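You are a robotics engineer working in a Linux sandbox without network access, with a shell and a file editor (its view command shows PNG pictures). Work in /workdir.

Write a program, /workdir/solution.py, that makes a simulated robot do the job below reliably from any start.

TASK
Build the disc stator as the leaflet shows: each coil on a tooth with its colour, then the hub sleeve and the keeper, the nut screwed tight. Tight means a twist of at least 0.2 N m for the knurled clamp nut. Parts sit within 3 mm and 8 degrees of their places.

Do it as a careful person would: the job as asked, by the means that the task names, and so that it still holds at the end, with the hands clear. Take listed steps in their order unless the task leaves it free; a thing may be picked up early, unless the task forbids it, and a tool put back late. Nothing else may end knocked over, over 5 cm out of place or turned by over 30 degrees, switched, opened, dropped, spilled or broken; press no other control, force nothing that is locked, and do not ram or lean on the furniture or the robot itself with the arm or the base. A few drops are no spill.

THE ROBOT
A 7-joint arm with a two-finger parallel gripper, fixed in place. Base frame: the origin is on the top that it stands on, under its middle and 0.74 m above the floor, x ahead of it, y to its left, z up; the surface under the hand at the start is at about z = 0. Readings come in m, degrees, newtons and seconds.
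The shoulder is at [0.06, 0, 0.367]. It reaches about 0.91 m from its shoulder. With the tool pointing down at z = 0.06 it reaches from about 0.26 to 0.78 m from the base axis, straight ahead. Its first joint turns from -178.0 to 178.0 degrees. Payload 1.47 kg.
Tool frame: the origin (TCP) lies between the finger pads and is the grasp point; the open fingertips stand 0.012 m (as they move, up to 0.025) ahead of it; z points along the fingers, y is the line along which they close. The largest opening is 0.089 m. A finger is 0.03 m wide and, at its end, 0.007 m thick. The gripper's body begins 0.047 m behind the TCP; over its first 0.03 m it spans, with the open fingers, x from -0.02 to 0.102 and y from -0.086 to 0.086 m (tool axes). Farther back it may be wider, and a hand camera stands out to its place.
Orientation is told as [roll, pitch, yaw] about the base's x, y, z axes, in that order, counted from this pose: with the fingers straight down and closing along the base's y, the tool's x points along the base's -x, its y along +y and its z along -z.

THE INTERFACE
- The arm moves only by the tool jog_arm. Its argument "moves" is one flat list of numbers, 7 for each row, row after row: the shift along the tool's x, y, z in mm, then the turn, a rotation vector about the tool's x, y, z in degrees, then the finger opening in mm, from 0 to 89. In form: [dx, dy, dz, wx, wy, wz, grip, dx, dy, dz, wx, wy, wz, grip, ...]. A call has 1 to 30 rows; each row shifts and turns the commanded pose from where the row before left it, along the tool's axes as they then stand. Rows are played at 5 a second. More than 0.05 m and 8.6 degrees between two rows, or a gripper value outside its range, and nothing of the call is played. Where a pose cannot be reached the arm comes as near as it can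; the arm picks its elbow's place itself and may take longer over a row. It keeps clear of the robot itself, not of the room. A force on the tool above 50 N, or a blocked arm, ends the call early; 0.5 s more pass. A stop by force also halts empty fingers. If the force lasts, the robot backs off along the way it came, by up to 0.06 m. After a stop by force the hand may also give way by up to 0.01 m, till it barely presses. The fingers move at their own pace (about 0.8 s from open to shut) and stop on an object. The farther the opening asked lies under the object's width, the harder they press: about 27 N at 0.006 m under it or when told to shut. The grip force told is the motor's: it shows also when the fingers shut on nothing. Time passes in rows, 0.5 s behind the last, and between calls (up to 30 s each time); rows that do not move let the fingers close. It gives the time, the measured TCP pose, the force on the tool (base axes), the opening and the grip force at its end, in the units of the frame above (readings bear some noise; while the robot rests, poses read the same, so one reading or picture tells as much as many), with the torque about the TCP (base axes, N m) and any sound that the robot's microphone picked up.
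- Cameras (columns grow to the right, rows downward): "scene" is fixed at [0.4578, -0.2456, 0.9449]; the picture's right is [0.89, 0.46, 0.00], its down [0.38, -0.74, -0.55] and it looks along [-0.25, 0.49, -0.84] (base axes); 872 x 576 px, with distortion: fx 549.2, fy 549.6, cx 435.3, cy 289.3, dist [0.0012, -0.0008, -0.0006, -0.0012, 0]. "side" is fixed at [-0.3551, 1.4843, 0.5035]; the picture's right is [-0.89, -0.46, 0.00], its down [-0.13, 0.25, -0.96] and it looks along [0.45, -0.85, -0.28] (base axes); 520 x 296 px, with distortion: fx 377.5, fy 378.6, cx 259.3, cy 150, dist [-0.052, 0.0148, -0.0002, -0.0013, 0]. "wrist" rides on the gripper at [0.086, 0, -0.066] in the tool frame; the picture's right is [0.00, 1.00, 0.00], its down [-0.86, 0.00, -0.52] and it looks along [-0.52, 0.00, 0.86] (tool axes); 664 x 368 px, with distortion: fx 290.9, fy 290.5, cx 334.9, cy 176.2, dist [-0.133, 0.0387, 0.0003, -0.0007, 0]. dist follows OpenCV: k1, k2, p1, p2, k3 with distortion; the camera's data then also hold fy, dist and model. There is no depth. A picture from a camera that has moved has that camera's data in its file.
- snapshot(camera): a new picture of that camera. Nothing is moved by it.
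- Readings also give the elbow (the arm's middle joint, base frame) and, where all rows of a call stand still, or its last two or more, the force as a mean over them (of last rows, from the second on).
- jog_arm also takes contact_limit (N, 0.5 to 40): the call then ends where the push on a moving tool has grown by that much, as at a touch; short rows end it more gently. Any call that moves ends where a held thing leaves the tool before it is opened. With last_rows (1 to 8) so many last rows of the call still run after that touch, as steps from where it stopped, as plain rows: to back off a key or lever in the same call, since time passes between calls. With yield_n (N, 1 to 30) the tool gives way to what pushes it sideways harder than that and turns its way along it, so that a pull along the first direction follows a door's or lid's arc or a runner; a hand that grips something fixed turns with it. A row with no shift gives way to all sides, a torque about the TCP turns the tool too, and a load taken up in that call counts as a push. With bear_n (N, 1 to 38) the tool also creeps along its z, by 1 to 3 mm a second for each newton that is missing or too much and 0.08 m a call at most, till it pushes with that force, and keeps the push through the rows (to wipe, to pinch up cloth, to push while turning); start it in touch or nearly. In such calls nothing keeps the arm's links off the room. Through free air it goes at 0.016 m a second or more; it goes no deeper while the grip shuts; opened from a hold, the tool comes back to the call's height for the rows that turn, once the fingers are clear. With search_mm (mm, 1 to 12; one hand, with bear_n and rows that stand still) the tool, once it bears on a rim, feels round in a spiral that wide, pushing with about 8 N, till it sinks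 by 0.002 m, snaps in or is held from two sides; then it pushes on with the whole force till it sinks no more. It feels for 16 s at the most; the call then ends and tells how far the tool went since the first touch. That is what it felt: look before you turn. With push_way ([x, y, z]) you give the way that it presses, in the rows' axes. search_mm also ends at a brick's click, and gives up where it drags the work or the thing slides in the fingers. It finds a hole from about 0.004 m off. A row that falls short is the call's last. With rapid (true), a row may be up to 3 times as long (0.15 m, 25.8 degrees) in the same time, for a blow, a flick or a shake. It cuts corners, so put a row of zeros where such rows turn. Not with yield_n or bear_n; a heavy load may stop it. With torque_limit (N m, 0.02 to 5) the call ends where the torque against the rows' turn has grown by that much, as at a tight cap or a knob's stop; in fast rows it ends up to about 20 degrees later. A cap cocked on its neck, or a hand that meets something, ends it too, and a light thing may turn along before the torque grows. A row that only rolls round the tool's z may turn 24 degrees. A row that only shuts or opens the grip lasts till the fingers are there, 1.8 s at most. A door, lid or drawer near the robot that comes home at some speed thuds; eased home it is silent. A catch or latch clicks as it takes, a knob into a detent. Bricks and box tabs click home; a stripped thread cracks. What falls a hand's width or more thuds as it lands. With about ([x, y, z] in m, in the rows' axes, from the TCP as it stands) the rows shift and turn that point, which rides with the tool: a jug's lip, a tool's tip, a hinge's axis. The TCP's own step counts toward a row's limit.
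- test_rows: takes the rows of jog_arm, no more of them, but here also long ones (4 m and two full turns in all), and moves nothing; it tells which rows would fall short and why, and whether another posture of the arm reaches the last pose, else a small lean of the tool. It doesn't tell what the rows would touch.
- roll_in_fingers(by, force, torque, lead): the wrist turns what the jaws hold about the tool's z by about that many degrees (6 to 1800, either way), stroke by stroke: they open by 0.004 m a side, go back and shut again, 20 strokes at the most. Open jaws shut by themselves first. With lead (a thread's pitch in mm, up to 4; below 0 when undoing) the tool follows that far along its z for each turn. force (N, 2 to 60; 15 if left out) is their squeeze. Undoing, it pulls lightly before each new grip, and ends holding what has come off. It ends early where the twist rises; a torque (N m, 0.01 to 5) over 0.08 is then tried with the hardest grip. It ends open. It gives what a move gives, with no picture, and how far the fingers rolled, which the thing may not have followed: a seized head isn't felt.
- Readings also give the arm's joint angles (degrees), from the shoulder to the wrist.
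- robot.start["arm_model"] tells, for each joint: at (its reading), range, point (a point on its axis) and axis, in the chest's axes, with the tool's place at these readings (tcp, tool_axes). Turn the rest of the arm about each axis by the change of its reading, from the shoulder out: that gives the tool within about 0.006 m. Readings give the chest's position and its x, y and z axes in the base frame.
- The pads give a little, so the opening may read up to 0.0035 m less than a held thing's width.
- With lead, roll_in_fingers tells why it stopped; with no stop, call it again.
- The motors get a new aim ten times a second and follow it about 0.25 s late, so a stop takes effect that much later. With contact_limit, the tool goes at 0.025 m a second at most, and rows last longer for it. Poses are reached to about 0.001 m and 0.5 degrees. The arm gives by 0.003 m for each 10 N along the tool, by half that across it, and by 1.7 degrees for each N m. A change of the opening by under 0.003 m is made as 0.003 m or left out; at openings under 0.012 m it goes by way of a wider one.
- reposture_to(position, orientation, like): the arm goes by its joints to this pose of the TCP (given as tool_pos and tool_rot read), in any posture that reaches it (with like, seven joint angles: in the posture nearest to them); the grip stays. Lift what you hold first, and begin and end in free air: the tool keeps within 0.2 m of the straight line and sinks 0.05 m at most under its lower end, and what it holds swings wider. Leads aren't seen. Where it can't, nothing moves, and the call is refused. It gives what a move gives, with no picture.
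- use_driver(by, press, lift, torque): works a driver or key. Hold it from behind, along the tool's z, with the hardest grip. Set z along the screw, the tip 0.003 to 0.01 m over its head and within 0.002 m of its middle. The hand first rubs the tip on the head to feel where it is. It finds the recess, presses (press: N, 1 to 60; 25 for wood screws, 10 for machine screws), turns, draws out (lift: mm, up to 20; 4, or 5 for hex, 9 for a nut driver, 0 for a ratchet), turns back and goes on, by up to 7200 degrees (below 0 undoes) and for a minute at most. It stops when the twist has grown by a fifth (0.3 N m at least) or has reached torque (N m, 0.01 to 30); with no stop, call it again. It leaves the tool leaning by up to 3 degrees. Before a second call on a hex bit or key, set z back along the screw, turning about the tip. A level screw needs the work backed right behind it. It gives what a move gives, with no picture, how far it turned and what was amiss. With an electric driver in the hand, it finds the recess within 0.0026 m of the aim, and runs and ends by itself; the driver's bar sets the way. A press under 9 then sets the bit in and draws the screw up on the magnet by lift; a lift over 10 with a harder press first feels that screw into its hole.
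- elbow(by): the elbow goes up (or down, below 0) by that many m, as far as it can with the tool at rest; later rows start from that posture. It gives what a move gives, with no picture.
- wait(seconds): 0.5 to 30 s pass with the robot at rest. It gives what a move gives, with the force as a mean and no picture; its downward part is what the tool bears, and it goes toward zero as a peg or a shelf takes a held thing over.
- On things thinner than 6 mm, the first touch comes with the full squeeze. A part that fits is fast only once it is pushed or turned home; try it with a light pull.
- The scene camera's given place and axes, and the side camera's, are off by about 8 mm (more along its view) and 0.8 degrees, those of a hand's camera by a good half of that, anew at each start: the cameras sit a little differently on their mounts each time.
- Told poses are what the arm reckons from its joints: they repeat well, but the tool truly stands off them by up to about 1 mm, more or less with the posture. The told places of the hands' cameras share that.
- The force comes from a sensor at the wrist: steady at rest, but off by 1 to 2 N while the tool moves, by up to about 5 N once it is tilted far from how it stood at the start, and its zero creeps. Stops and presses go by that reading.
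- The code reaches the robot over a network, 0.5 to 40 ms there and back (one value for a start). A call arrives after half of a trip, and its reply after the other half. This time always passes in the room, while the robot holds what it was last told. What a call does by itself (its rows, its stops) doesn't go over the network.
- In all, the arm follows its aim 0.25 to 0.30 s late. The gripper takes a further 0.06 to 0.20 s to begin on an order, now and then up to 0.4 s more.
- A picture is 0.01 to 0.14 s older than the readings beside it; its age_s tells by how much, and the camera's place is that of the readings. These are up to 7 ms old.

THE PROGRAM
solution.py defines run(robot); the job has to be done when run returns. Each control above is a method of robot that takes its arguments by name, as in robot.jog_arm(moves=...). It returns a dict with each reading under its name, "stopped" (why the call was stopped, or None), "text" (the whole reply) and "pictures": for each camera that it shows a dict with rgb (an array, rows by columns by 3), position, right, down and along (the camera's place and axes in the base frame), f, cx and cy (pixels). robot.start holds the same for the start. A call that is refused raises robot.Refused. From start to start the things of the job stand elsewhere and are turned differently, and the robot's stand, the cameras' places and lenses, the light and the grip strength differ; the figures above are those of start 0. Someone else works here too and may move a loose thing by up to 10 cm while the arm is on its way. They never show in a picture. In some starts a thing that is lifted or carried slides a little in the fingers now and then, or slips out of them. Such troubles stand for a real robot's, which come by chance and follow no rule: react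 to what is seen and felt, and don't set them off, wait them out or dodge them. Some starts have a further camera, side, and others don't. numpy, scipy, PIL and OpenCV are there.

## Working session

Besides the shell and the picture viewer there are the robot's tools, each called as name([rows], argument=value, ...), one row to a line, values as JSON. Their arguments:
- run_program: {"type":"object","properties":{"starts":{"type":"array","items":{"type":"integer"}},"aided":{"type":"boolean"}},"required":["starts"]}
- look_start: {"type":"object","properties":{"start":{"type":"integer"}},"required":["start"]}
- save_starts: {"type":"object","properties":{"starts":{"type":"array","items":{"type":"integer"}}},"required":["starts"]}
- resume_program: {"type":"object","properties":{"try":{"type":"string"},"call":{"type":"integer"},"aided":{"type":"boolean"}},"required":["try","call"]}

Start 0 reads:
time_s: 0.0
tool_pos: [0.1044, 0.4851, 0.253]
tool_rot: [0.0, 0.0, -0.1]
ft_force: [0.0, 0.0, 0.0]
moment: [0.0, 0.0, 0.0]
grip_width: 0.0888
grip_force: 0.0
joint angles: [79.2, 8.2, 5.8, 119.9, -1.0, 52.0, -94.4]
elbow: [0.0719, 0.093, 0.65]
chest position: [0.0, 0.0001, 0.367]
chest axes: [[1.0, -0.0004, 0.0], [0.0004, 1.0, 0.0], [0.0, 0.0, 1.0]]
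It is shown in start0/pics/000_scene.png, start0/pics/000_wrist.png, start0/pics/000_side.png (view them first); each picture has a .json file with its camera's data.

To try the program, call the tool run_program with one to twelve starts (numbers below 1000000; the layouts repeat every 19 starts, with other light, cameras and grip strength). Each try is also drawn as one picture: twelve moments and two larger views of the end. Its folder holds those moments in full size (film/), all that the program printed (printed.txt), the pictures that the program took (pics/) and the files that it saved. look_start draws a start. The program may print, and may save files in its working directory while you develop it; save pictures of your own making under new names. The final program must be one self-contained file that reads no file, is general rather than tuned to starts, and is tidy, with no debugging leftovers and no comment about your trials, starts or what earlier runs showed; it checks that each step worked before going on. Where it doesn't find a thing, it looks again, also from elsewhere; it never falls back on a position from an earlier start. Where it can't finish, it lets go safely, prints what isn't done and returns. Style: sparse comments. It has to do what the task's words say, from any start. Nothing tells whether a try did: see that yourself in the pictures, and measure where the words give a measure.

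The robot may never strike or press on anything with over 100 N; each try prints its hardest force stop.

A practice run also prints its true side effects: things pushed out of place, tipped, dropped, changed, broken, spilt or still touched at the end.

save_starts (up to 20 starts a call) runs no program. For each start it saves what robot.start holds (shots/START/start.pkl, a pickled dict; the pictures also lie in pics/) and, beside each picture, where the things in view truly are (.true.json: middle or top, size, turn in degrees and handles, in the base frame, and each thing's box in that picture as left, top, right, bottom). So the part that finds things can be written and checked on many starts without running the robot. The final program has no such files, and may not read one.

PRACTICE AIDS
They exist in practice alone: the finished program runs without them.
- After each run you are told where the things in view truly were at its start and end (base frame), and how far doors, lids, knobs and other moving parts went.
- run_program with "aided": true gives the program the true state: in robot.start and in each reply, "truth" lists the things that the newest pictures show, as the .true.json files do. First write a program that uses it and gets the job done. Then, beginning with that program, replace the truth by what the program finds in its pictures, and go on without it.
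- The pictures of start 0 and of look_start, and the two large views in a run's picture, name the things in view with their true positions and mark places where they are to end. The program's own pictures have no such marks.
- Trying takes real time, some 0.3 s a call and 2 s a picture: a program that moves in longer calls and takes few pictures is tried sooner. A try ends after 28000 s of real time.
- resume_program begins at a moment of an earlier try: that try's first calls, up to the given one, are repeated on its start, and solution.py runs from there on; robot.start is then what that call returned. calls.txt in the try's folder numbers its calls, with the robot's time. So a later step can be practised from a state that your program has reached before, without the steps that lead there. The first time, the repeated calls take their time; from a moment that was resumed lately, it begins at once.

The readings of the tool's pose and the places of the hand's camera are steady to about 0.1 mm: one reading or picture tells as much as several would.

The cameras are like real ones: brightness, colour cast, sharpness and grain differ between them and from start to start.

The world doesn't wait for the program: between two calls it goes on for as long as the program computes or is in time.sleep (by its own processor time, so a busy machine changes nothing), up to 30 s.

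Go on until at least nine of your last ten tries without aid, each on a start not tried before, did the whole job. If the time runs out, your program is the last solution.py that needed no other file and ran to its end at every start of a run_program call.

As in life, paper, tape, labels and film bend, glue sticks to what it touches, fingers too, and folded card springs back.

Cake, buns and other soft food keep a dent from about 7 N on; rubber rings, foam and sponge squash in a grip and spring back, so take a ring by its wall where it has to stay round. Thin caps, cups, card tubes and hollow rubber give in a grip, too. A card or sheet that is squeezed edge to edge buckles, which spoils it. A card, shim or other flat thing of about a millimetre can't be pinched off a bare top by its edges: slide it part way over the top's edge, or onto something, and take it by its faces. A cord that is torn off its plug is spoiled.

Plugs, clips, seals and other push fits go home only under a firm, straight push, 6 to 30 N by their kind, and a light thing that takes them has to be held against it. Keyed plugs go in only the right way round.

```bash
cd /workdir; ls -laR . | head -50; for f in start0/pics/*.json; do echo $f; cat $f; echo; done; nproc; free -g; python3 -c "import cv2, numpy, scipy; print(cv2.__version__, numpy.__version__, scipy.__version__)"
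```

```text
.:
total 16
drwxr-xr-x  4 agent agent 4096 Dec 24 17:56 .
drwxr-xr-x 22 root  root  4096 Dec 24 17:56 ..
drwxr-xr-x  2 agent agent 4096 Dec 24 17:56 pics
drwxr-xr-x  3 agent agent 4096 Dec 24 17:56 start0

./pics:
total 8
drwxr-xr-x 2 agent agent 4096 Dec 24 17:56 .
drwxr-xr-x 4 agent agent 4096 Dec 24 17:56 ..

./start0:
total 12
drwxr-xr-x 3 agent agent 4096 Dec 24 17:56 .
drwxr-xr-x 4 agent agent 4096 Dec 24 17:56 ..
drwxr-xr-x 2 agent agent 4096 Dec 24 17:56 pics

./start0/pics:
total 1316
drwxr-xr-x 2 agent agent   4096 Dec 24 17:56 .
drwxr-xr-x 3 agent agent   4096 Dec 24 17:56 ..
-rw-r--r-- 1 agent agent    278 Jan  1  1970 000_scene.json
-rw-r--r-- 1 agent agent 710204 Jan  1  1970 000_scene.png
-rw-r--r-- 1 agent agent    279 Jan  1  1970 000_side.json
-rw-r--r-- 1 agent agent 238304 Jan  1  1970 000_side.png
-rw-r--r-- 1 agent agent    270 Jan  1  1970 000_wrist.json
-rw-r--r-- 1 agent agent 369735 Jan  1  1970 000_wrist.png
start0/pics/000_scene.json
{"position": [0.4578, -0.2456, 0.9449], "right": [0.8898, 0.4563, 0.0], "down": [0.3818, -0.7446, -0.5476], "along": [-0.2499, 0.4873, -0.8367], "f": 549.2, "cx": 435.3, "cy": 289.3, "fy": 549.6, "dist": [0.0012, -0.0008, -0.0006, -0.0012, 0], "model": "radial", "age_s": 0.035}
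start0/pics/000_side.json
{"position": [-0.3551, 1.4843, 0.5035], "right": [-0.8861, -0.4635, 0.0], "down": [-0.1285, 0.2457, -0.9608], "along": [0.4453, -0.8514, -0.2773], "f": 377.5, "cx": 259.3, "cy": 150.0, "fy": 378.6, "dist": [-0.052, 0.0148, -0.0002, -0.0013, 0], "model": "radial", "age_s": 0.025}
start0/pics/000_wrist.json
{"position": [0.0183, 0.4849, 0.3191], "right": [0.001, 1.0, 0.0], "down": [0.8562, -0.0009, 0.5167], "along": [0.5167, -0.0005, -0.8562], "f": 290.9, "cx": 334.9, "cy": 176.2, "fy": 290.5, "dist": [-0.133, 0.0387, 0.0003, -0.0007, 0], "model": "radial", "age_s": 0.029}
2
               total        used        free      shared  buff/cache   available
Mem:               3           0           3           0           0           3
Swap:              0           0           0
4.12.0 2.3.5 1.16.1
```

View /workdir/start0/pics/000_scene.png

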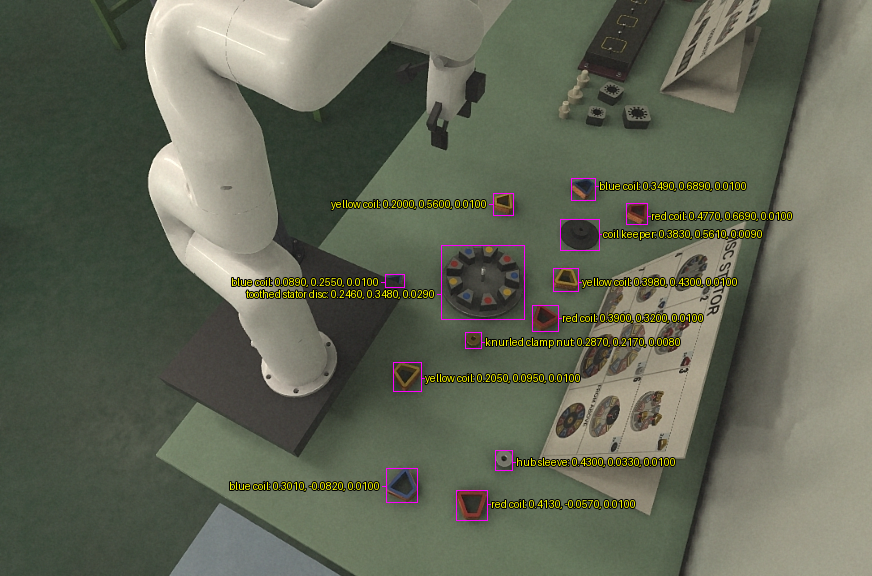

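View /workdir/start0/pics/000_wrist.png

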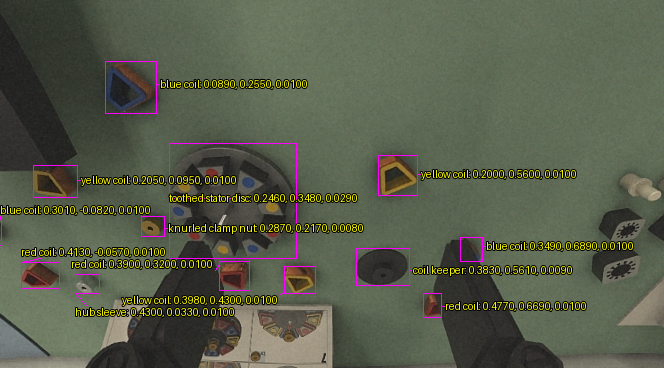

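View /workdir/start0/pics/000_side.png

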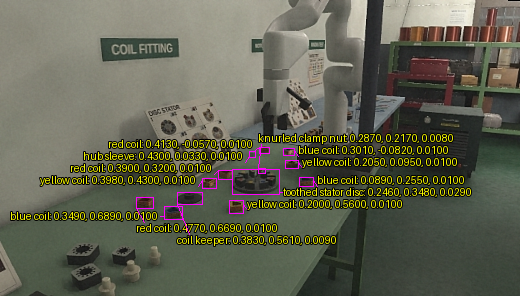

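save_starts(starts=[0,1,2,3,4,5,6,7,8,9,10,11,12,13,14,15,16,17,18])

```text
shots/0: start.pkl, pics/000_scene.true.json, pics/000_wrist.true.json, pics/000_side.true.json
shots/1: start.pkl, pics/000_scene.true.json, pics/000_wrist.true.json, pics/000_side.true.json
shots/2: start.pkl, pics/000_scene.true.json, pics/000_wrist.true.json, pics/000_side.true.json
shots/3: start.pkl, pics/000_scene.true.json, pics/000_wrist.true.json, pics/000_side.true.json
shots/4: start.pkl, pics/000_scene.true.json, pics/000_wrist.true.json, pics/000_side.true.json
shots/5: start.pkl, pics/000_scene.true.json, pics/000_wrist.true.json, pics/000_side.true.json
shots/6: start.pkl, pics/000_scene.true.json, pics/000_wrist.true.json, pics/000_side.true.json
shots/7: start.pkl, pics/000_scene.true.json, pics/000_wrist.true.json, pics/000_side.true.json
shots/8: start.pkl, pics/000_scene.true.json, pics/000_wrist.true.json, pics/000_side.true.json
shots/9: start.pkl, pics/000_scene.true.json, pics/000_wrist.true.json, pics/000_side.true.json
shots/10: start.pkl, pics/000_scene.true.json, pics/000_wrist.true.json, pics/000_side.true.json
shots/11: start.pkl, pics/000_scene.true.json, pics/000_wrist.true.json, pics/000_side.true.json
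shots/12: start.pkl, pics/000_scene.true.json, pics/000_wrist.true.json, pics/000_side.true.json
shots/13: start.pkl, pics/000_scene.true.json, pics/000_wrist.true.json, pics/000_side.true.json
shots/14: start.pkl, pics/000_scene.true.json, pics/000_wrist.true.json, pics/000_side.true.json
shots/15: start.pkl, pics/000_scene.true.json, pics/000_wrist.true.json, pics/000_side.true.json
shots/16: start.pkl, pics/000_scene.true.json, pics/000_wrist.true.json, pics/000_side.true.json
shots/17: start.pkl, pics/000_scene.true.json, pics/000_wrist.true.json, pics/000_side.true.json
shots/18: start.pkl, pics/000_scene.true.json, pics/000_wrist.true.json, pics/000_side.true.json
```

```bash
cd /workdir; ls -R shots/0; cat shots/0/pics/000_scene.true.json; python3 -c "
import pickle
d=pickle.load(open('shots/0/start.pkl','rb'))
for k,v in d.items():
    if k=='pictures':
        for c,p in v.items():
            print(c,{a:(b if a!='rgb' else b.shape) for a,b in p.items()})
    else: print(k,v)
"
```

```text
shots/0:
pics
start.pkl

shots/0/pics:
000_scene.json
000_scene.png
000_scene.true.json
000_side.json
000_side.png
000_side.true.json
000_wrist.json
000_wrist.png
000_wrist.true.json
{"time_s": 0.0, "things": [{"name": "toothed stator disc", "centre": [0.246, 0.348, 0.029], "size": [0.17, 0.17, 0.058], "yaw": -87.0, "tilt": 0, "foot_top_z": [0.0, 0.058], "box": [441, 245, 524, 319]}, {"name": "red coil", "centre": [0.39, 0.32, 0.01], "size": [0.042, 0.048, 0.02], "yaw": 77.0, "tilt": 0, "foot_top_z": [0.0, 0.02], "box": [532, 305, 558, 331]}, {"name": "yellow coil", "centre": [0.205, 0.095, 0.01], "size": [0.042, 0.048, 0.02], "yaw": -10.0, "tilt": 0, "foot_top_z": [0.0, 0.02], "box": [393, 362, 421, 391]}, {"name": "blue coil", "centre": [0.349, 0.689, 0.01], "size": [0.042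, 0.048, 0.02], "yaw": -115.0, "tilt": 0, "foot_top_z": [0.0, 0.02], "box": [571, 178, 595, 200]}, {"name": "red coil", "centre": [0.413, -0.057, 0.01], "size": [0.042, 0.048, 0.02], "yaw": 116.0, "tilt": 0, "foot_top_z": [0.0, 0.02], "box": [456, 490, 487, 520]}, {"name": "yellow coil", "centre": [0.398, 0.43, 0.01], "size": [0.042, 0.048, 0.02], "yaw": -74.0, "tilt": 0, "foot_top_z": [0.0, 0.02], "box": [553, 268, 578, 291]}, {"name": "blue coil", "centre": [0.301, -0.082, 0.01], "size": [0.042, 0.048, 0.02], "yaw": 164.0, "tilt": 0, "foot_top_z": [0.0, 0.02], "box": [386, 468, 417, 502]}, {"name": "red coil", "centre": [0.477, 0.669, 0.01], "size": [0.042, 0.048, 0.02], "yaw": 13.0, "tilt": 0, "foot_top_z": [0.0, 0.02], "box": [626, 203, 647, 224]}, {"name": "yellow coil", "centre": [0.2, 0.56, 0.01], "size": [0.042, 0.048, 0.02], "yaw": 26.0, "tilt": 0, "foot_top_z": [0.0, 0.02], "box": [493, 193, 513, 215]}, {"name": "blue coil", "centre": [0.089, 0.255, 0.01], "size": [0.042, 0.048, 0.02], "yaw": 131.0, "tilt": 0, "foot_top_z": [0.0, 0.02], "box": [385, 274, 404, 287]}, {"name": "hub sleeve", "centre": [0.43, 0.033, 0.01], "size": [0.028, 0.028, 0.02], "yaw": -113.0, "tilt": 0, "foot_top_z": [0.0, 0.02], "box": [495, 450, 512, 470]}, {"name": "coil keeper", "centre": [0.383, 0.561, 0.009], "size": [0.084, 0.084, 0.018], "yaw": -57.0, "tilt": 0, "foot_top_z": [0.0, 0.018], "box": [560, 219, 599, 250]}, {"name": "knurled clamp nut", "centre": [0.287, 0.217, 0.008], "size": [0.028, 0.028, 0.016], "yaw": 84.0, "tilt": 0, "foot_top_z": [0.0, 0.016], "box": [465, 332, 481, 348]}]}stopped None
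text time_s: 0.0
tool_pos: [0.1044, 0.4851, 0.253]
tool_rot: [0.0, 0.0, -0.1]
ft_force: [0.0, 0.0, 0.0]
moment: [0.0, 0.0, 0.0]
grip_width: 0.0888
grip_force: 0.0
joint angles: [79.2, 8.2, 5.8, 119.9, -1.0, 52.0, -94.4]
elbow: [0.0719, 0.093, 0.65]
chest position: [0.0, 0.0001, 0.367]
chest axes: [[1.0, -0.0004, 0.0], [0.0004, 1.0, 0.0], [0.0, 0.0, 1.0]]
time_s 0.0
tool_pos [0.1044, 0.4851, 0.253]
tool_rot [0.0, 0.0, -0.1]
ft_force [0.0, 0.0, 0.0]
moment [0.0, 0.0, 0.0]
grip_width 0.0888
grip_force 0.0
joint angles [79.2, 8.2, 5.8, 119.9, -1.0, 52.0, -94.4]
elbow [0.0719, 0.093, 0.65]
chest position [0.0, 0.0001, 0.367]
chest axes [[1.0, -0.0004, 0.0], [0.0004, 1.0, 0.0], [0.0, 0.0, 1.0]]
scene {'position': array([ 0.4578, -0.2456,  0.9449]), 'right': array([0.8898, 0.4563, 0.    ]), 'down': array([ 0.3818, -0.7446, -0.5476]), 'along': array([-0.2499,  0.4873, -0.8367]), 'f': 549.2, 'cx': 435.3, 'cy': 289.3, 'fy': 549.6, 'dist': array([ 0.0012, -0.0008, -0.0006, -0.0012,  0.    ]), 'model': 'radial', 'age_s': 0.035, 'rgb': (576, 872, 3)}
wrist {'position': array([0.0183, 0.4849, 0.3191]), 'right': array([0.001, 1.   , 0.   ]), 'down': array([ 0.8562, -0.0009,  0.5167]), 'along': array([ 5.167e-01, -5.000e-04, -8.562e-01]), 'f': 290.9, 'cx': 334.9, 'cy': 176.2, 'fy': 290.5, 'dist': array([-0.133 ,  0.0387,  0.0003, -0.0007,  0.    ]), 'model': 'radial', 'age_s': 0.029, 'rgb': (368, 664, 3)}
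side {'position': array([-0.3551,  1.4843,  0.5035]), 'right': array([-0.8861, -0.4635,  0.    ]), 'down': array([-0.1285,  0.2457, -0.9608]), 'along': array([ 0.4453, -0.8514, -0.2773]), 'f': 377.5, 'cx': 259.3, 'cy': 150.0, 'fy': 378.6, 'dist': array([-0.052 ,  0.0148, -0.0002, -0.0013,  0.    ]), 'model': 'radial', 'age_s': 0.025, 'rgb': (296, 520, 3)}
arm_model {'at': [79.2, 8.18, 5.77, 119.88, -1.03, 51.95, -94.39], 'range': [[-175.0, 175.0], [-116.0, 118.0], [-175.0, 175.0], [-3.0, 181.0], [-175.0, 175.0], [-95.0, 178.0], [-175.0, 175.0]], 'point': [[0.06, 0.0, 0.0], [0.06, 0.0, 0.0], [0.0678, 0.041, 0.2901], [0.0723, 0.0927, 0.2826], [0.0983, 0.4092, 0.1327], [0.0983, 0.4092, 0.1327], [0.1042, 0.485, 0.0357]], 'axis': [[0.0, 0.0, 1.0], [-0.9823, 0.1873, 0.0], [0.0267, 0.1398, 0.9898], [-0.996, 0.0886, 0.0143], [0.061, 0.7854, -0.616], [-0.997, 0.0775, 0.0001], [-0.0001, 0.0004, -1.0]], 'slides': [False, False, False, False, False, False, False], 'tcp': [0.1042, 0.4851, -0.1141], 'tool_axes': [[-1.0, 0.0011, 0.0001], [0.0011, 1.0, 0.0004], [-0.0001, 0.0004, -1.0]]}
```

```bash
cd /workdir; mkdir -p dev v; cat > dev/summ.py <<'E'
import pickle, json, numpy as np, cv2
for s in range(19):
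    d=pickle.load(open(f'shots/{s}/start.pkl','rb'))
    print(s, d['tool_pos'], d['tool_rot'], d['joint angles'], d['chest position'], {c:(p['rgb'].shape[:2], round(p['f'])) for c,p in d['pictures'].items()}, d['pictures']['scene']['position'])
    th={}
    for c in d['pictures']:
        t=json.load(open(f'shots/{s}/pics/000_{c}.true.json'))
        for x in t['things']:
            th.setdefault((x['name'],tuple(x['centre'])),[x,[]])[1].append(c[:2])
    for k,(x,c) in th.items():
        print('    ',x['name'],x['centre'],x['size'],x['yaw'],x['tilt'],'r=%.2f az=%.0f'%(np.hypot(*x['centre'][:2]),np.degrees(np.arctan2(x['centre'][1],x['centre'][0]))),c)
E
python3 dev/summ.py > v/summ.txt; grep -v '^   ' v/summ.txt; sed -n 1,60p v/summ.txt | grep '^   '; awk '/^   /{ $1=$1; print}' v/summ.txt | sed -E 's/\[[^]]*\] (\[[^]]*\]).*/\1/' | sort | uniq -c
```

```text
0 [0.1044, 0.4851, 0.253] [0.0, 0.0, -0.1] [79.2, 8.2, 5.8, 119.9, -1.0, 52.0, -94.4] [0.0, 0.0001, 0.367] {'scene': ((576, 872), 549), 'wrist': ((368, 664), 291), 'side': ((296, 520), 378)} [ 0.4578 -0.2456  0.9449]
1 [0.1999, 0.3609, 0.3124] [0.0, 0.0, 0.0] [61.4, -14.9, 6.9, 134.9, 2.0, 60.0, -112.8] [-0.0001, 0.0, 0.367] {'scene': ((576, 872), 606), 'wrist': ((368, 664), 291), 'side': ((296, 520), 372)} [ 0.8962 -0.0312  0.8879]
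2 [0.4749, 0.2446, 0.2733] [0.0, 0.0, -0.1] [9.1, 6.0, 22.0, 119.5, -2.8, 54.9, -147.3] [0.0001, -0.0, 0.367] {'scene': ((576, 872), 769), 'wrist': ((368, 664), 291), 'side': ((296, 520), 378)} [-0.706   0.4166  1.0213]
3 [0.4165, -0.2011, 0.3272] [0.1, -0.1, -0.1] [-37.4, -11.5, 7.4, 129.0, 1.8, 62.3, 149.1] [-0.0001, -0.0, 0.367] {'scene': ((576, 872), 771), 'wrist': ((368, 664), 291), 'side': ((296, 520), 378)} [ 0.7349 -1.2318  0.7892]
4 [0.3171, 0.3019, 0.3231] [0.0, 0.0, 0.0] [43.3, -13.6, 5.9, 131.9, 1.6, 61.7, -131.8] [0.0001, 0.0, 0.367] {'scene': ((576, 872), 771), 'wrist': ((368, 664), 291), 'side': ((296, 520), 378)} [ 0.8981 -1.0921  1.2662]
5 [0.4816, -0.2309, 0.2435] [0.0, 0.0, 0.0] [-25.4, 7.9, -3.4, 122.0, 0.6, 50.2, 150.9] [0.0002, -0.0001, 0.3671] {'scene': ((576, 872), 575), 'wrist': ((368, 664), 291), 'side': ((296, 520), 368)} [-0.2009  0.6525  0.6737]
6 [-0.0063, -0.3745, 0.2609] [0.0, 0.0, 0.0] [-104.9, -12.1, 4.8, 141.4, 1.3, 50.7, 79.0] [0.0002, -0.0002, 0.3671] {'scene': ((576, 872), 517), 'wrist': ((368, 664), 291), 'side': ((296, 520), 378)} [ 0.0266 -0.8652  0.9446]
7 [0.0258, 0.4427, 0.2778] [0.1, 0.0, 0.1] [87.5, -1.6, 6.9, 127.3, 0.2, 54.2, -85.9] [-0.0001, 0.0001, 0.367] {'scene': ((576, 872), 722), 'wrist': ((368, 664), 291), 'side': ((296, 520), 378)} [-0.1368  0.9453  0.8195]
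8 [0.4605, -0.0487, 0.2619] [0.0, 0.0, 0.0] [-95.4, -52.0, 75.9, 132.5, 52.6, 74.0, 132.6] [0.0, -0.0, 0.3668] {'scene': ((576, 872), 746), 'wrist': ((368, 664), 291), 'side': ((296, 520), 378)} [-0.1592 -1.1904  0.9186]
9 [0.4418, -0.1391, 0.3057] [0.1, -0.1, -0.1] [-108.6, -53.1, 70.4, 128.0, 49.9, 80.9, 120.2] [0.0, 0.0, 0.367] {'scene': ((576, 872), 643), 'wrist': ((368, 664), 291), 'side': ((296, 520), 378)} [ 0.0602 -1.0386  0.7589]
10 [0.453, 0.0296, 0.3285] [0.0, 0.0, -0.1] [82.2, -41.1, -64.2, 129.1, -37.7, 75.4, -144.0] [-0.0001, 0.0, 0.367] {'scene': ((576, 872), 762), 'wrist': ((368, 664), 291), 'side': ((296, 520), 378)} [ 0.5441 -1.0024  0.9682]
11 [0.0439, 0.5297, 0.2609] [0.0, 0.0, 0.0] [85.7, 15.2, 6.5, 109.1, -2.1, 55.8, -86.8] [-0.0003, 0.0, 0.367] {'scene': ((576, 872), 627), 'wrist': ((368, 664), 291), 'side': ((296, 520), 378)} [ 0.649  -0.0991  0.9289]
12 [0.5152, 0.015, 0.304] [0.0, 0.0, -0.1] [-83.4, 35.7, 97.6, 120.0, -37.9, 70.2, -149.2] [0.0, -0.0001, 0.3671] {'scene': ((576, 872), 706), 'wrist': ((368, 664), 291), 'side': ((296, 520), 378)} [ 0.5196 -0.9427  0.7122]
13 [0.0396, 0.358, 0.2457] [-0.1, 0.0, 0.0] [87.1, -14.8, 6.1, 146.7, 2.1, 48.2, -88.4] [0.0001, -0.0001, 0.3669] {'scene': ((576, 872), 745), 'wrist': ((368, 664), 291), 'side': ((296, 520), 378)} [0.8742 0.1156 0.8156]
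14 [0.1814, -0.3146, 0.3504] [0.0, 0.0, 0.0] [-73.9, -27.0, 4.3, 138.6, 2.1, 68.3, 109.2] [-0.0, -0.0001, 0.367] {'scene': ((576, 872), 683), 'wrist': ((368, 664), 291), 'side': ((296, 520), 378)} [ 1.0804 -0.631   0.6681]
15 [0.135, 0.4362, 0.341] [0.0, 0.0, 0.0] [73.5, -5.6, 6.5, 120.8, 0.7, 64.8, -100.3] [0.0, 0.0001, 0.3669] {'scene': ((576, 872), 712), 'wrist': ((368, 664), 291), 'side': ((296, 520), 378)} [ 0.909  -0.3981  1.2236]
16 [0.284, -0.3015, 0.3157] [0.0, 0.0, 0.1] [-59.6, -17.4, 5.7, 136.5, 1.9, 60.8, 124.9] [-0.0, 0.0001, 0.367] {'scene': ((576, 872), 660), 'wrist': ((368, 664), 291), 'side': ((296, 520), 378)} [ 0.6668 -0.7563  0.8009]
17 [0.4355, 0.3089, 0.345] [0.0, 0.0, 0.0] [32.3, 2.5, 7.2, 111.0, -0.4, 66.5, -140.3] [0.0001, 0.0, 0.3669] {'scene': ((576, 872), 591), 'wrist': ((368, 664), 291), 'side': ((296, 520), 372)} [ 0.4465 -0.5566  0.8949]
18 [0.0422, -0.526, 0.2532] [0.0, 0.0, 0.0] [-86.8, 15.1, -5.5, 110.6, 1.8, 54.4, 86.9] [0.0, -0.0, 0.3669] {'scene': ((576, 872), 771), 'wrist': ((368, 664), 291), 'side': ((296, 520), 378)} [ 0.4329 -0.949   1.2494]
     toothed stator disc [0.246, 0.348, 0.029] [0.17, 0.17, 0.058] -87.0 0 r=0.43 az=55 ['sc', 'wr', 'si']
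     red coil [0.39, 0.32, 0.01] [0.042, 0.048, 0.02] 77.0 0 r=0.50 az=39 ['sc', 'wr', 'si']
     yellow coil [0.205, 0.095, 0.01] [0.042, 0.048, 0.02] -10.0 0 r=0.23 az=25 ['sc', 'wr', 'si']
     blue coil [0.349, 0.689, 0.01] [0.042, 0.048, 0.02] -115.0 0 r=0.77 az=63 ['sc', 'wr', 'si']
     red coil [0.413, -0.057, 0.01] [0.042, 0.048, 0.02] 116.0 0 r=0.42 az=-8 ['sc', 'wr', 'si']
     yellow coil [0.398, 0.43, 0.01] [0.042, 0.048, 0.02] -74.0 0 r=0.59 az=47 ['sc', 'wr', 'si']
     blue coil [0.301, -0.082, 0.01] [0.042, 0.048, 0.02] 164.0 0 r=0.31 az=-15 ['sc', 'wr', 'si']
     red coil [0.477, 0.669, 0.01] [0.042, 0.048, 0.02] 13.0 0 r=0.82 az=55 ['sc', 'wr', 'si']
     yellow coil [0.2, 0.56, 0.01] [0.042, 0.048, 0.02] 26.0 0 r=0.59 az=70 ['sc', 'wr', 'si']
     blue coil [0.089, 0.255, 0.01] [0.042, 0.048, 0.02] 131.0 0 r=0.27 az=71 ['sc', 'wr', 'si']
     hub sleeve [0.43, 0.033, 0.01] [0.028, 0.028, 0.02] -113.0 0 r=0.43 az=4 ['sc', 'wr', 'si']
     coil keeper [0.383, 0.561, 0.009] [0.084, 0.084, 0.018] -57.0 0 r=0.68 az=56 ['sc', 'wr', 'si']
     knurled clamp nut [0.287, 0.217, 0.008] [0.028, 0.028, 0.016] 84.0 0 r=0.36 az=37 ['sc', 'wr', 'si']
     toothed stator disc [0.405, 0.155, 0.029] [0.17, 0.17, 0.058] -99.0 0 r=0.43 az=21 ['sc', 'wr', 'si']
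     red coil [0.171, 0.256, 0.01] [0.042, 0.048, 0.02] 71.0 0 r=0.31 az=56 ['sc', 'wr', 'si']
     yellow coil [0.715, 0.375, 0.01] [0.042, 0.048, 0.02] -23.0 0 r=0.81 az=28 ['sc', 'wr', 'si']
     blue coil [0.316, 0.364, 0.01] [0.042, 0.048, 0.02] -171.0 0 r=0.48 az=49 ['sc', 'wr', 'si']
     red coil [0.405, 0.369, 0.01] [0.042, 0.048, 0.02] -151.0 0 r=0.55 az=42 ['sc', 'wr', 'si']
     yellow coil [0.254, 0.218, 0.01] [0.042, 0.048, 0.02] 174.0 0 r=0.33 az=41 ['sc', 'wr', 'si']
     blue coil [0.689, 0.15, 0.01] [0.042, 0.048, 0.02] -88.0 0 r=0.71 az=12 ['sc', 'wr', 'si']
     red coil [0.097, 0.357, 0.01] [0.042, 0.048, 0.02] 166.0 0 r=0.37 az=75 ['sc', 'wr', 'si']
     yellow coil [0.029, 0.46, 0.01] [0.042, 0.048, 0.02] 100.0 0 r=0.46 az=86 ['sc', 'wr', 'si']
     blue coil [0.593, 0.257, 0.01] [0.042, 0.048, 0.02] -151.0 0 r=0.65 az=23 ['sc', 'wr', 'si']
     hub sleeve [0.523, 0.442, 0.01] [0.028, 0.028, 0.02] 60.0 0 r=0.68 az=40 ['sc', 'wr', 'si']
     coil keeper [-0.072, 0.247, 0.009] [0.084, 0.084, 0.018] -22.0 0 r=0.26 az=106 ['sc', 'wr', 'si']
     knurled clamp nut [0.547, 0.34, 0.008] [0.028, 0.028, 0.016] -28.0 0 r=0.64 az=32 ['sc', 'wr', 'si']
     leaflet [0.358, 0.599, 0.133] [0.42, 0.193, 0.265] 3.0 0 r=0.70 az=59 ['sc', 'wr', 'si']
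     toothed stator disc [0.3, 0.259, 0.029] [0.17, 0.17, 0.058] 11.0 0 r=0.40 az=41 ['sc', 'wr', 'si']
     red coil [-0.118, 0.459, 0.01] [0.042, 0.048, 0.02] 51.0 0 r=0.47 az=104 ['sc', 'wr', 'si']
     yellow coil [0.57, 0.319, 0.01] [0.042, 0.048, 0.02] 8.0 0 r=0.65 az=29 ['sc', 'wr', 'si']
     blue coil [0.001, 0.515, 0.01] [0.042, 0.048, 0.02] -34.0 0 r=0.52 az=90 ['sc', 'wr', 'si']
     red coil [0.759, 0.335, 0.01] [0.042, 0.048, 0.02] -111.0 0 r=0.83 az=24 ['sc', 'wr', 'si']
     yellow coil [0.202, 0.419, 0.01] [0.042, 0.048, 0.02] 14.0 0 r=0.47 az=64 ['sc', 'wr', 'si']
     blue coil [0.589, 0.396, 0.01] [0.042, 0.048, 0.02] 84.0 0 r=0.71 az=34 ['sc', 'wr', 'si']
     red coil [0.098, 0.235, 0.01] [0.042, 0.048, 0.02] 31.0 0 r=0.25 az=67 ['sc', 'wr', 'si']
     yellow coil [0.084, 0.346, 0.01] [0.042, 0.048, 0.02] 35.0 0 r=0.36 az=76 ['sc', 'wr', 'si']
     blue coil [0.447, 0.288, 0.01] [0.042, 0.048, 0.02] -79.0 0 r=0.53 az=33 ['sc', 'wr', 'si']
     hub sleeve [0.664, 0.205, 0.01] [0.028, 0.028, 0.02] 169.0 0 r=0.69 az=17 ['sc', 'wr', 'si']
     coil keeper [-0.065, 0.286, 0.009] [0.084, 0.084, 0.018] 21.0 0 r=0.29 az=103 ['sc', 'wr', 'si']
     knurled clamp nut [0.474, 0.171, 0.008] [0.028, 0.028, 0.016] 127.0 0 r=0.50 az=20 ['sc', 'wr', 'si']
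     leaflet [0.279, 0.584, 0.133] [0.42, 0.193, 0.265] 4.0 0 r=0.65 az=64 ['sc', 'wr', 'si']
     toothed stator disc [0.518, -0.156, 0.029] [0.17, 0.17, 0.058] -43.0 0 r=0.54 az=-17 ['sc', 'wr', 'si']
     red coil [0.52, 0.023, 0.01] [0.042, 0.048, 0.02] -141.0 0 r=0.52 az=3 ['sc', 'wr', 'si']
     yellow coil [0.602, -0.291, 0.01] [0.042, 0.048, 0.02] -121.0 0 r=0.67 az=-26 ['sc', 'wr', 'si']
     blue coil [0.392, 0.033, 0.01] [0.042, 0.048, 0.02] 144.0 0 r=0.39 az=5 ['sc', 'wr', 'si']
     red coil [0.731, -0.289, 0.01] [0.042, 0.048, 0.02] 26.0 0 r=0.79 az=-22 ['sc', 'wr', 'si']
     yellow coil [0.37, 0.137, 0.01] [0.042, 0.048, 0.02] -19.0 0 r=0.39 az=20 ['sc', 'wr', 'si']
     blue coil [0.6, -0.446, 0.01] [0.042, 0.048, 0.02] 78.0 0 r=0.75 az=-37 ['sc', 'wr', 'si']
     red coil [0.409, 0.224, 0.01] [0.042, 0.048, 0.02] 61.0 0 r=0.47 az=29 ['sc', 'wr', 'si']
     yellow coil [0.443, 0.103, 0.01] [0.042, 0.048, 0.02] -71.0 0 r=0.45 az=13 ['sc', 'wr', 'si']
     blue coil [0.669, -0.041, 0.01] [0.042, 0.048, 0.02] 43.0 0 r=0.67 az=-4 ['sc', 'wr', 'si']
     hub sleeve [0.745, -0.119, 0.01] [0.028, 0.028, 0.02] 88.0 0 r=0.75 az=-9 ['sc', 'wr', 'si']
     coil keeper [0.25, 0.071, 0.009] [0.084, 0.084, 0.018] -32.0 0 r=0.26 az=16 ['sc', 'wr', 'si']
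     knurled clamp nut [0.648, -0.201, 0.008] [0.028, 0.028, 0.016] -153.0 0 r=0.68 az=-17 ['sc', 'wr', 'si']
     toothed stator disc [0.283, -0.075, 0.029] [0.17, 0.17, 0.058] 42.0 0 r=0.29 az=-15 ['sc', 'wr', 'si']
     57 blue coil [0.042, 0.048, 0.02]
     19 coil keeper [0.084, 0.084, 0.018]
     19 hub sleeve [0.028, 0.028, 0.02]
     19 knurled clamp nut [0.028, 0.028, 0.016]
     11 leaflet [0.42, 0.193, 0.265]
     57 red coil [0.042, 0.048, 0.02]
      1 small bore guide [0.028, 0.028, 0.044]
      1 small square core [0.042, 0.042, 0.026]
     19 toothed stator disc [0.17, 0.17, 0.058]
     57 yellow coil [0.042, 0.048, 0.02]
```

```bash
cd /workdir; python3 -c "
import cv2,numpy as np
for k,ss in enumerate([range(0,6),range(6,12),range(12,18)]):
    ims=[cv2.resize(cv2.imread(f'shots/{s}/pics/000_scene.png'),(800,530)) for s in ss]
    cv2.imwrite(f'v/m{k}.png',np.vstack([np.hstack(ims[i:i+2]) for i in (0,2,4)]))
"
```

```text
(no output)
```

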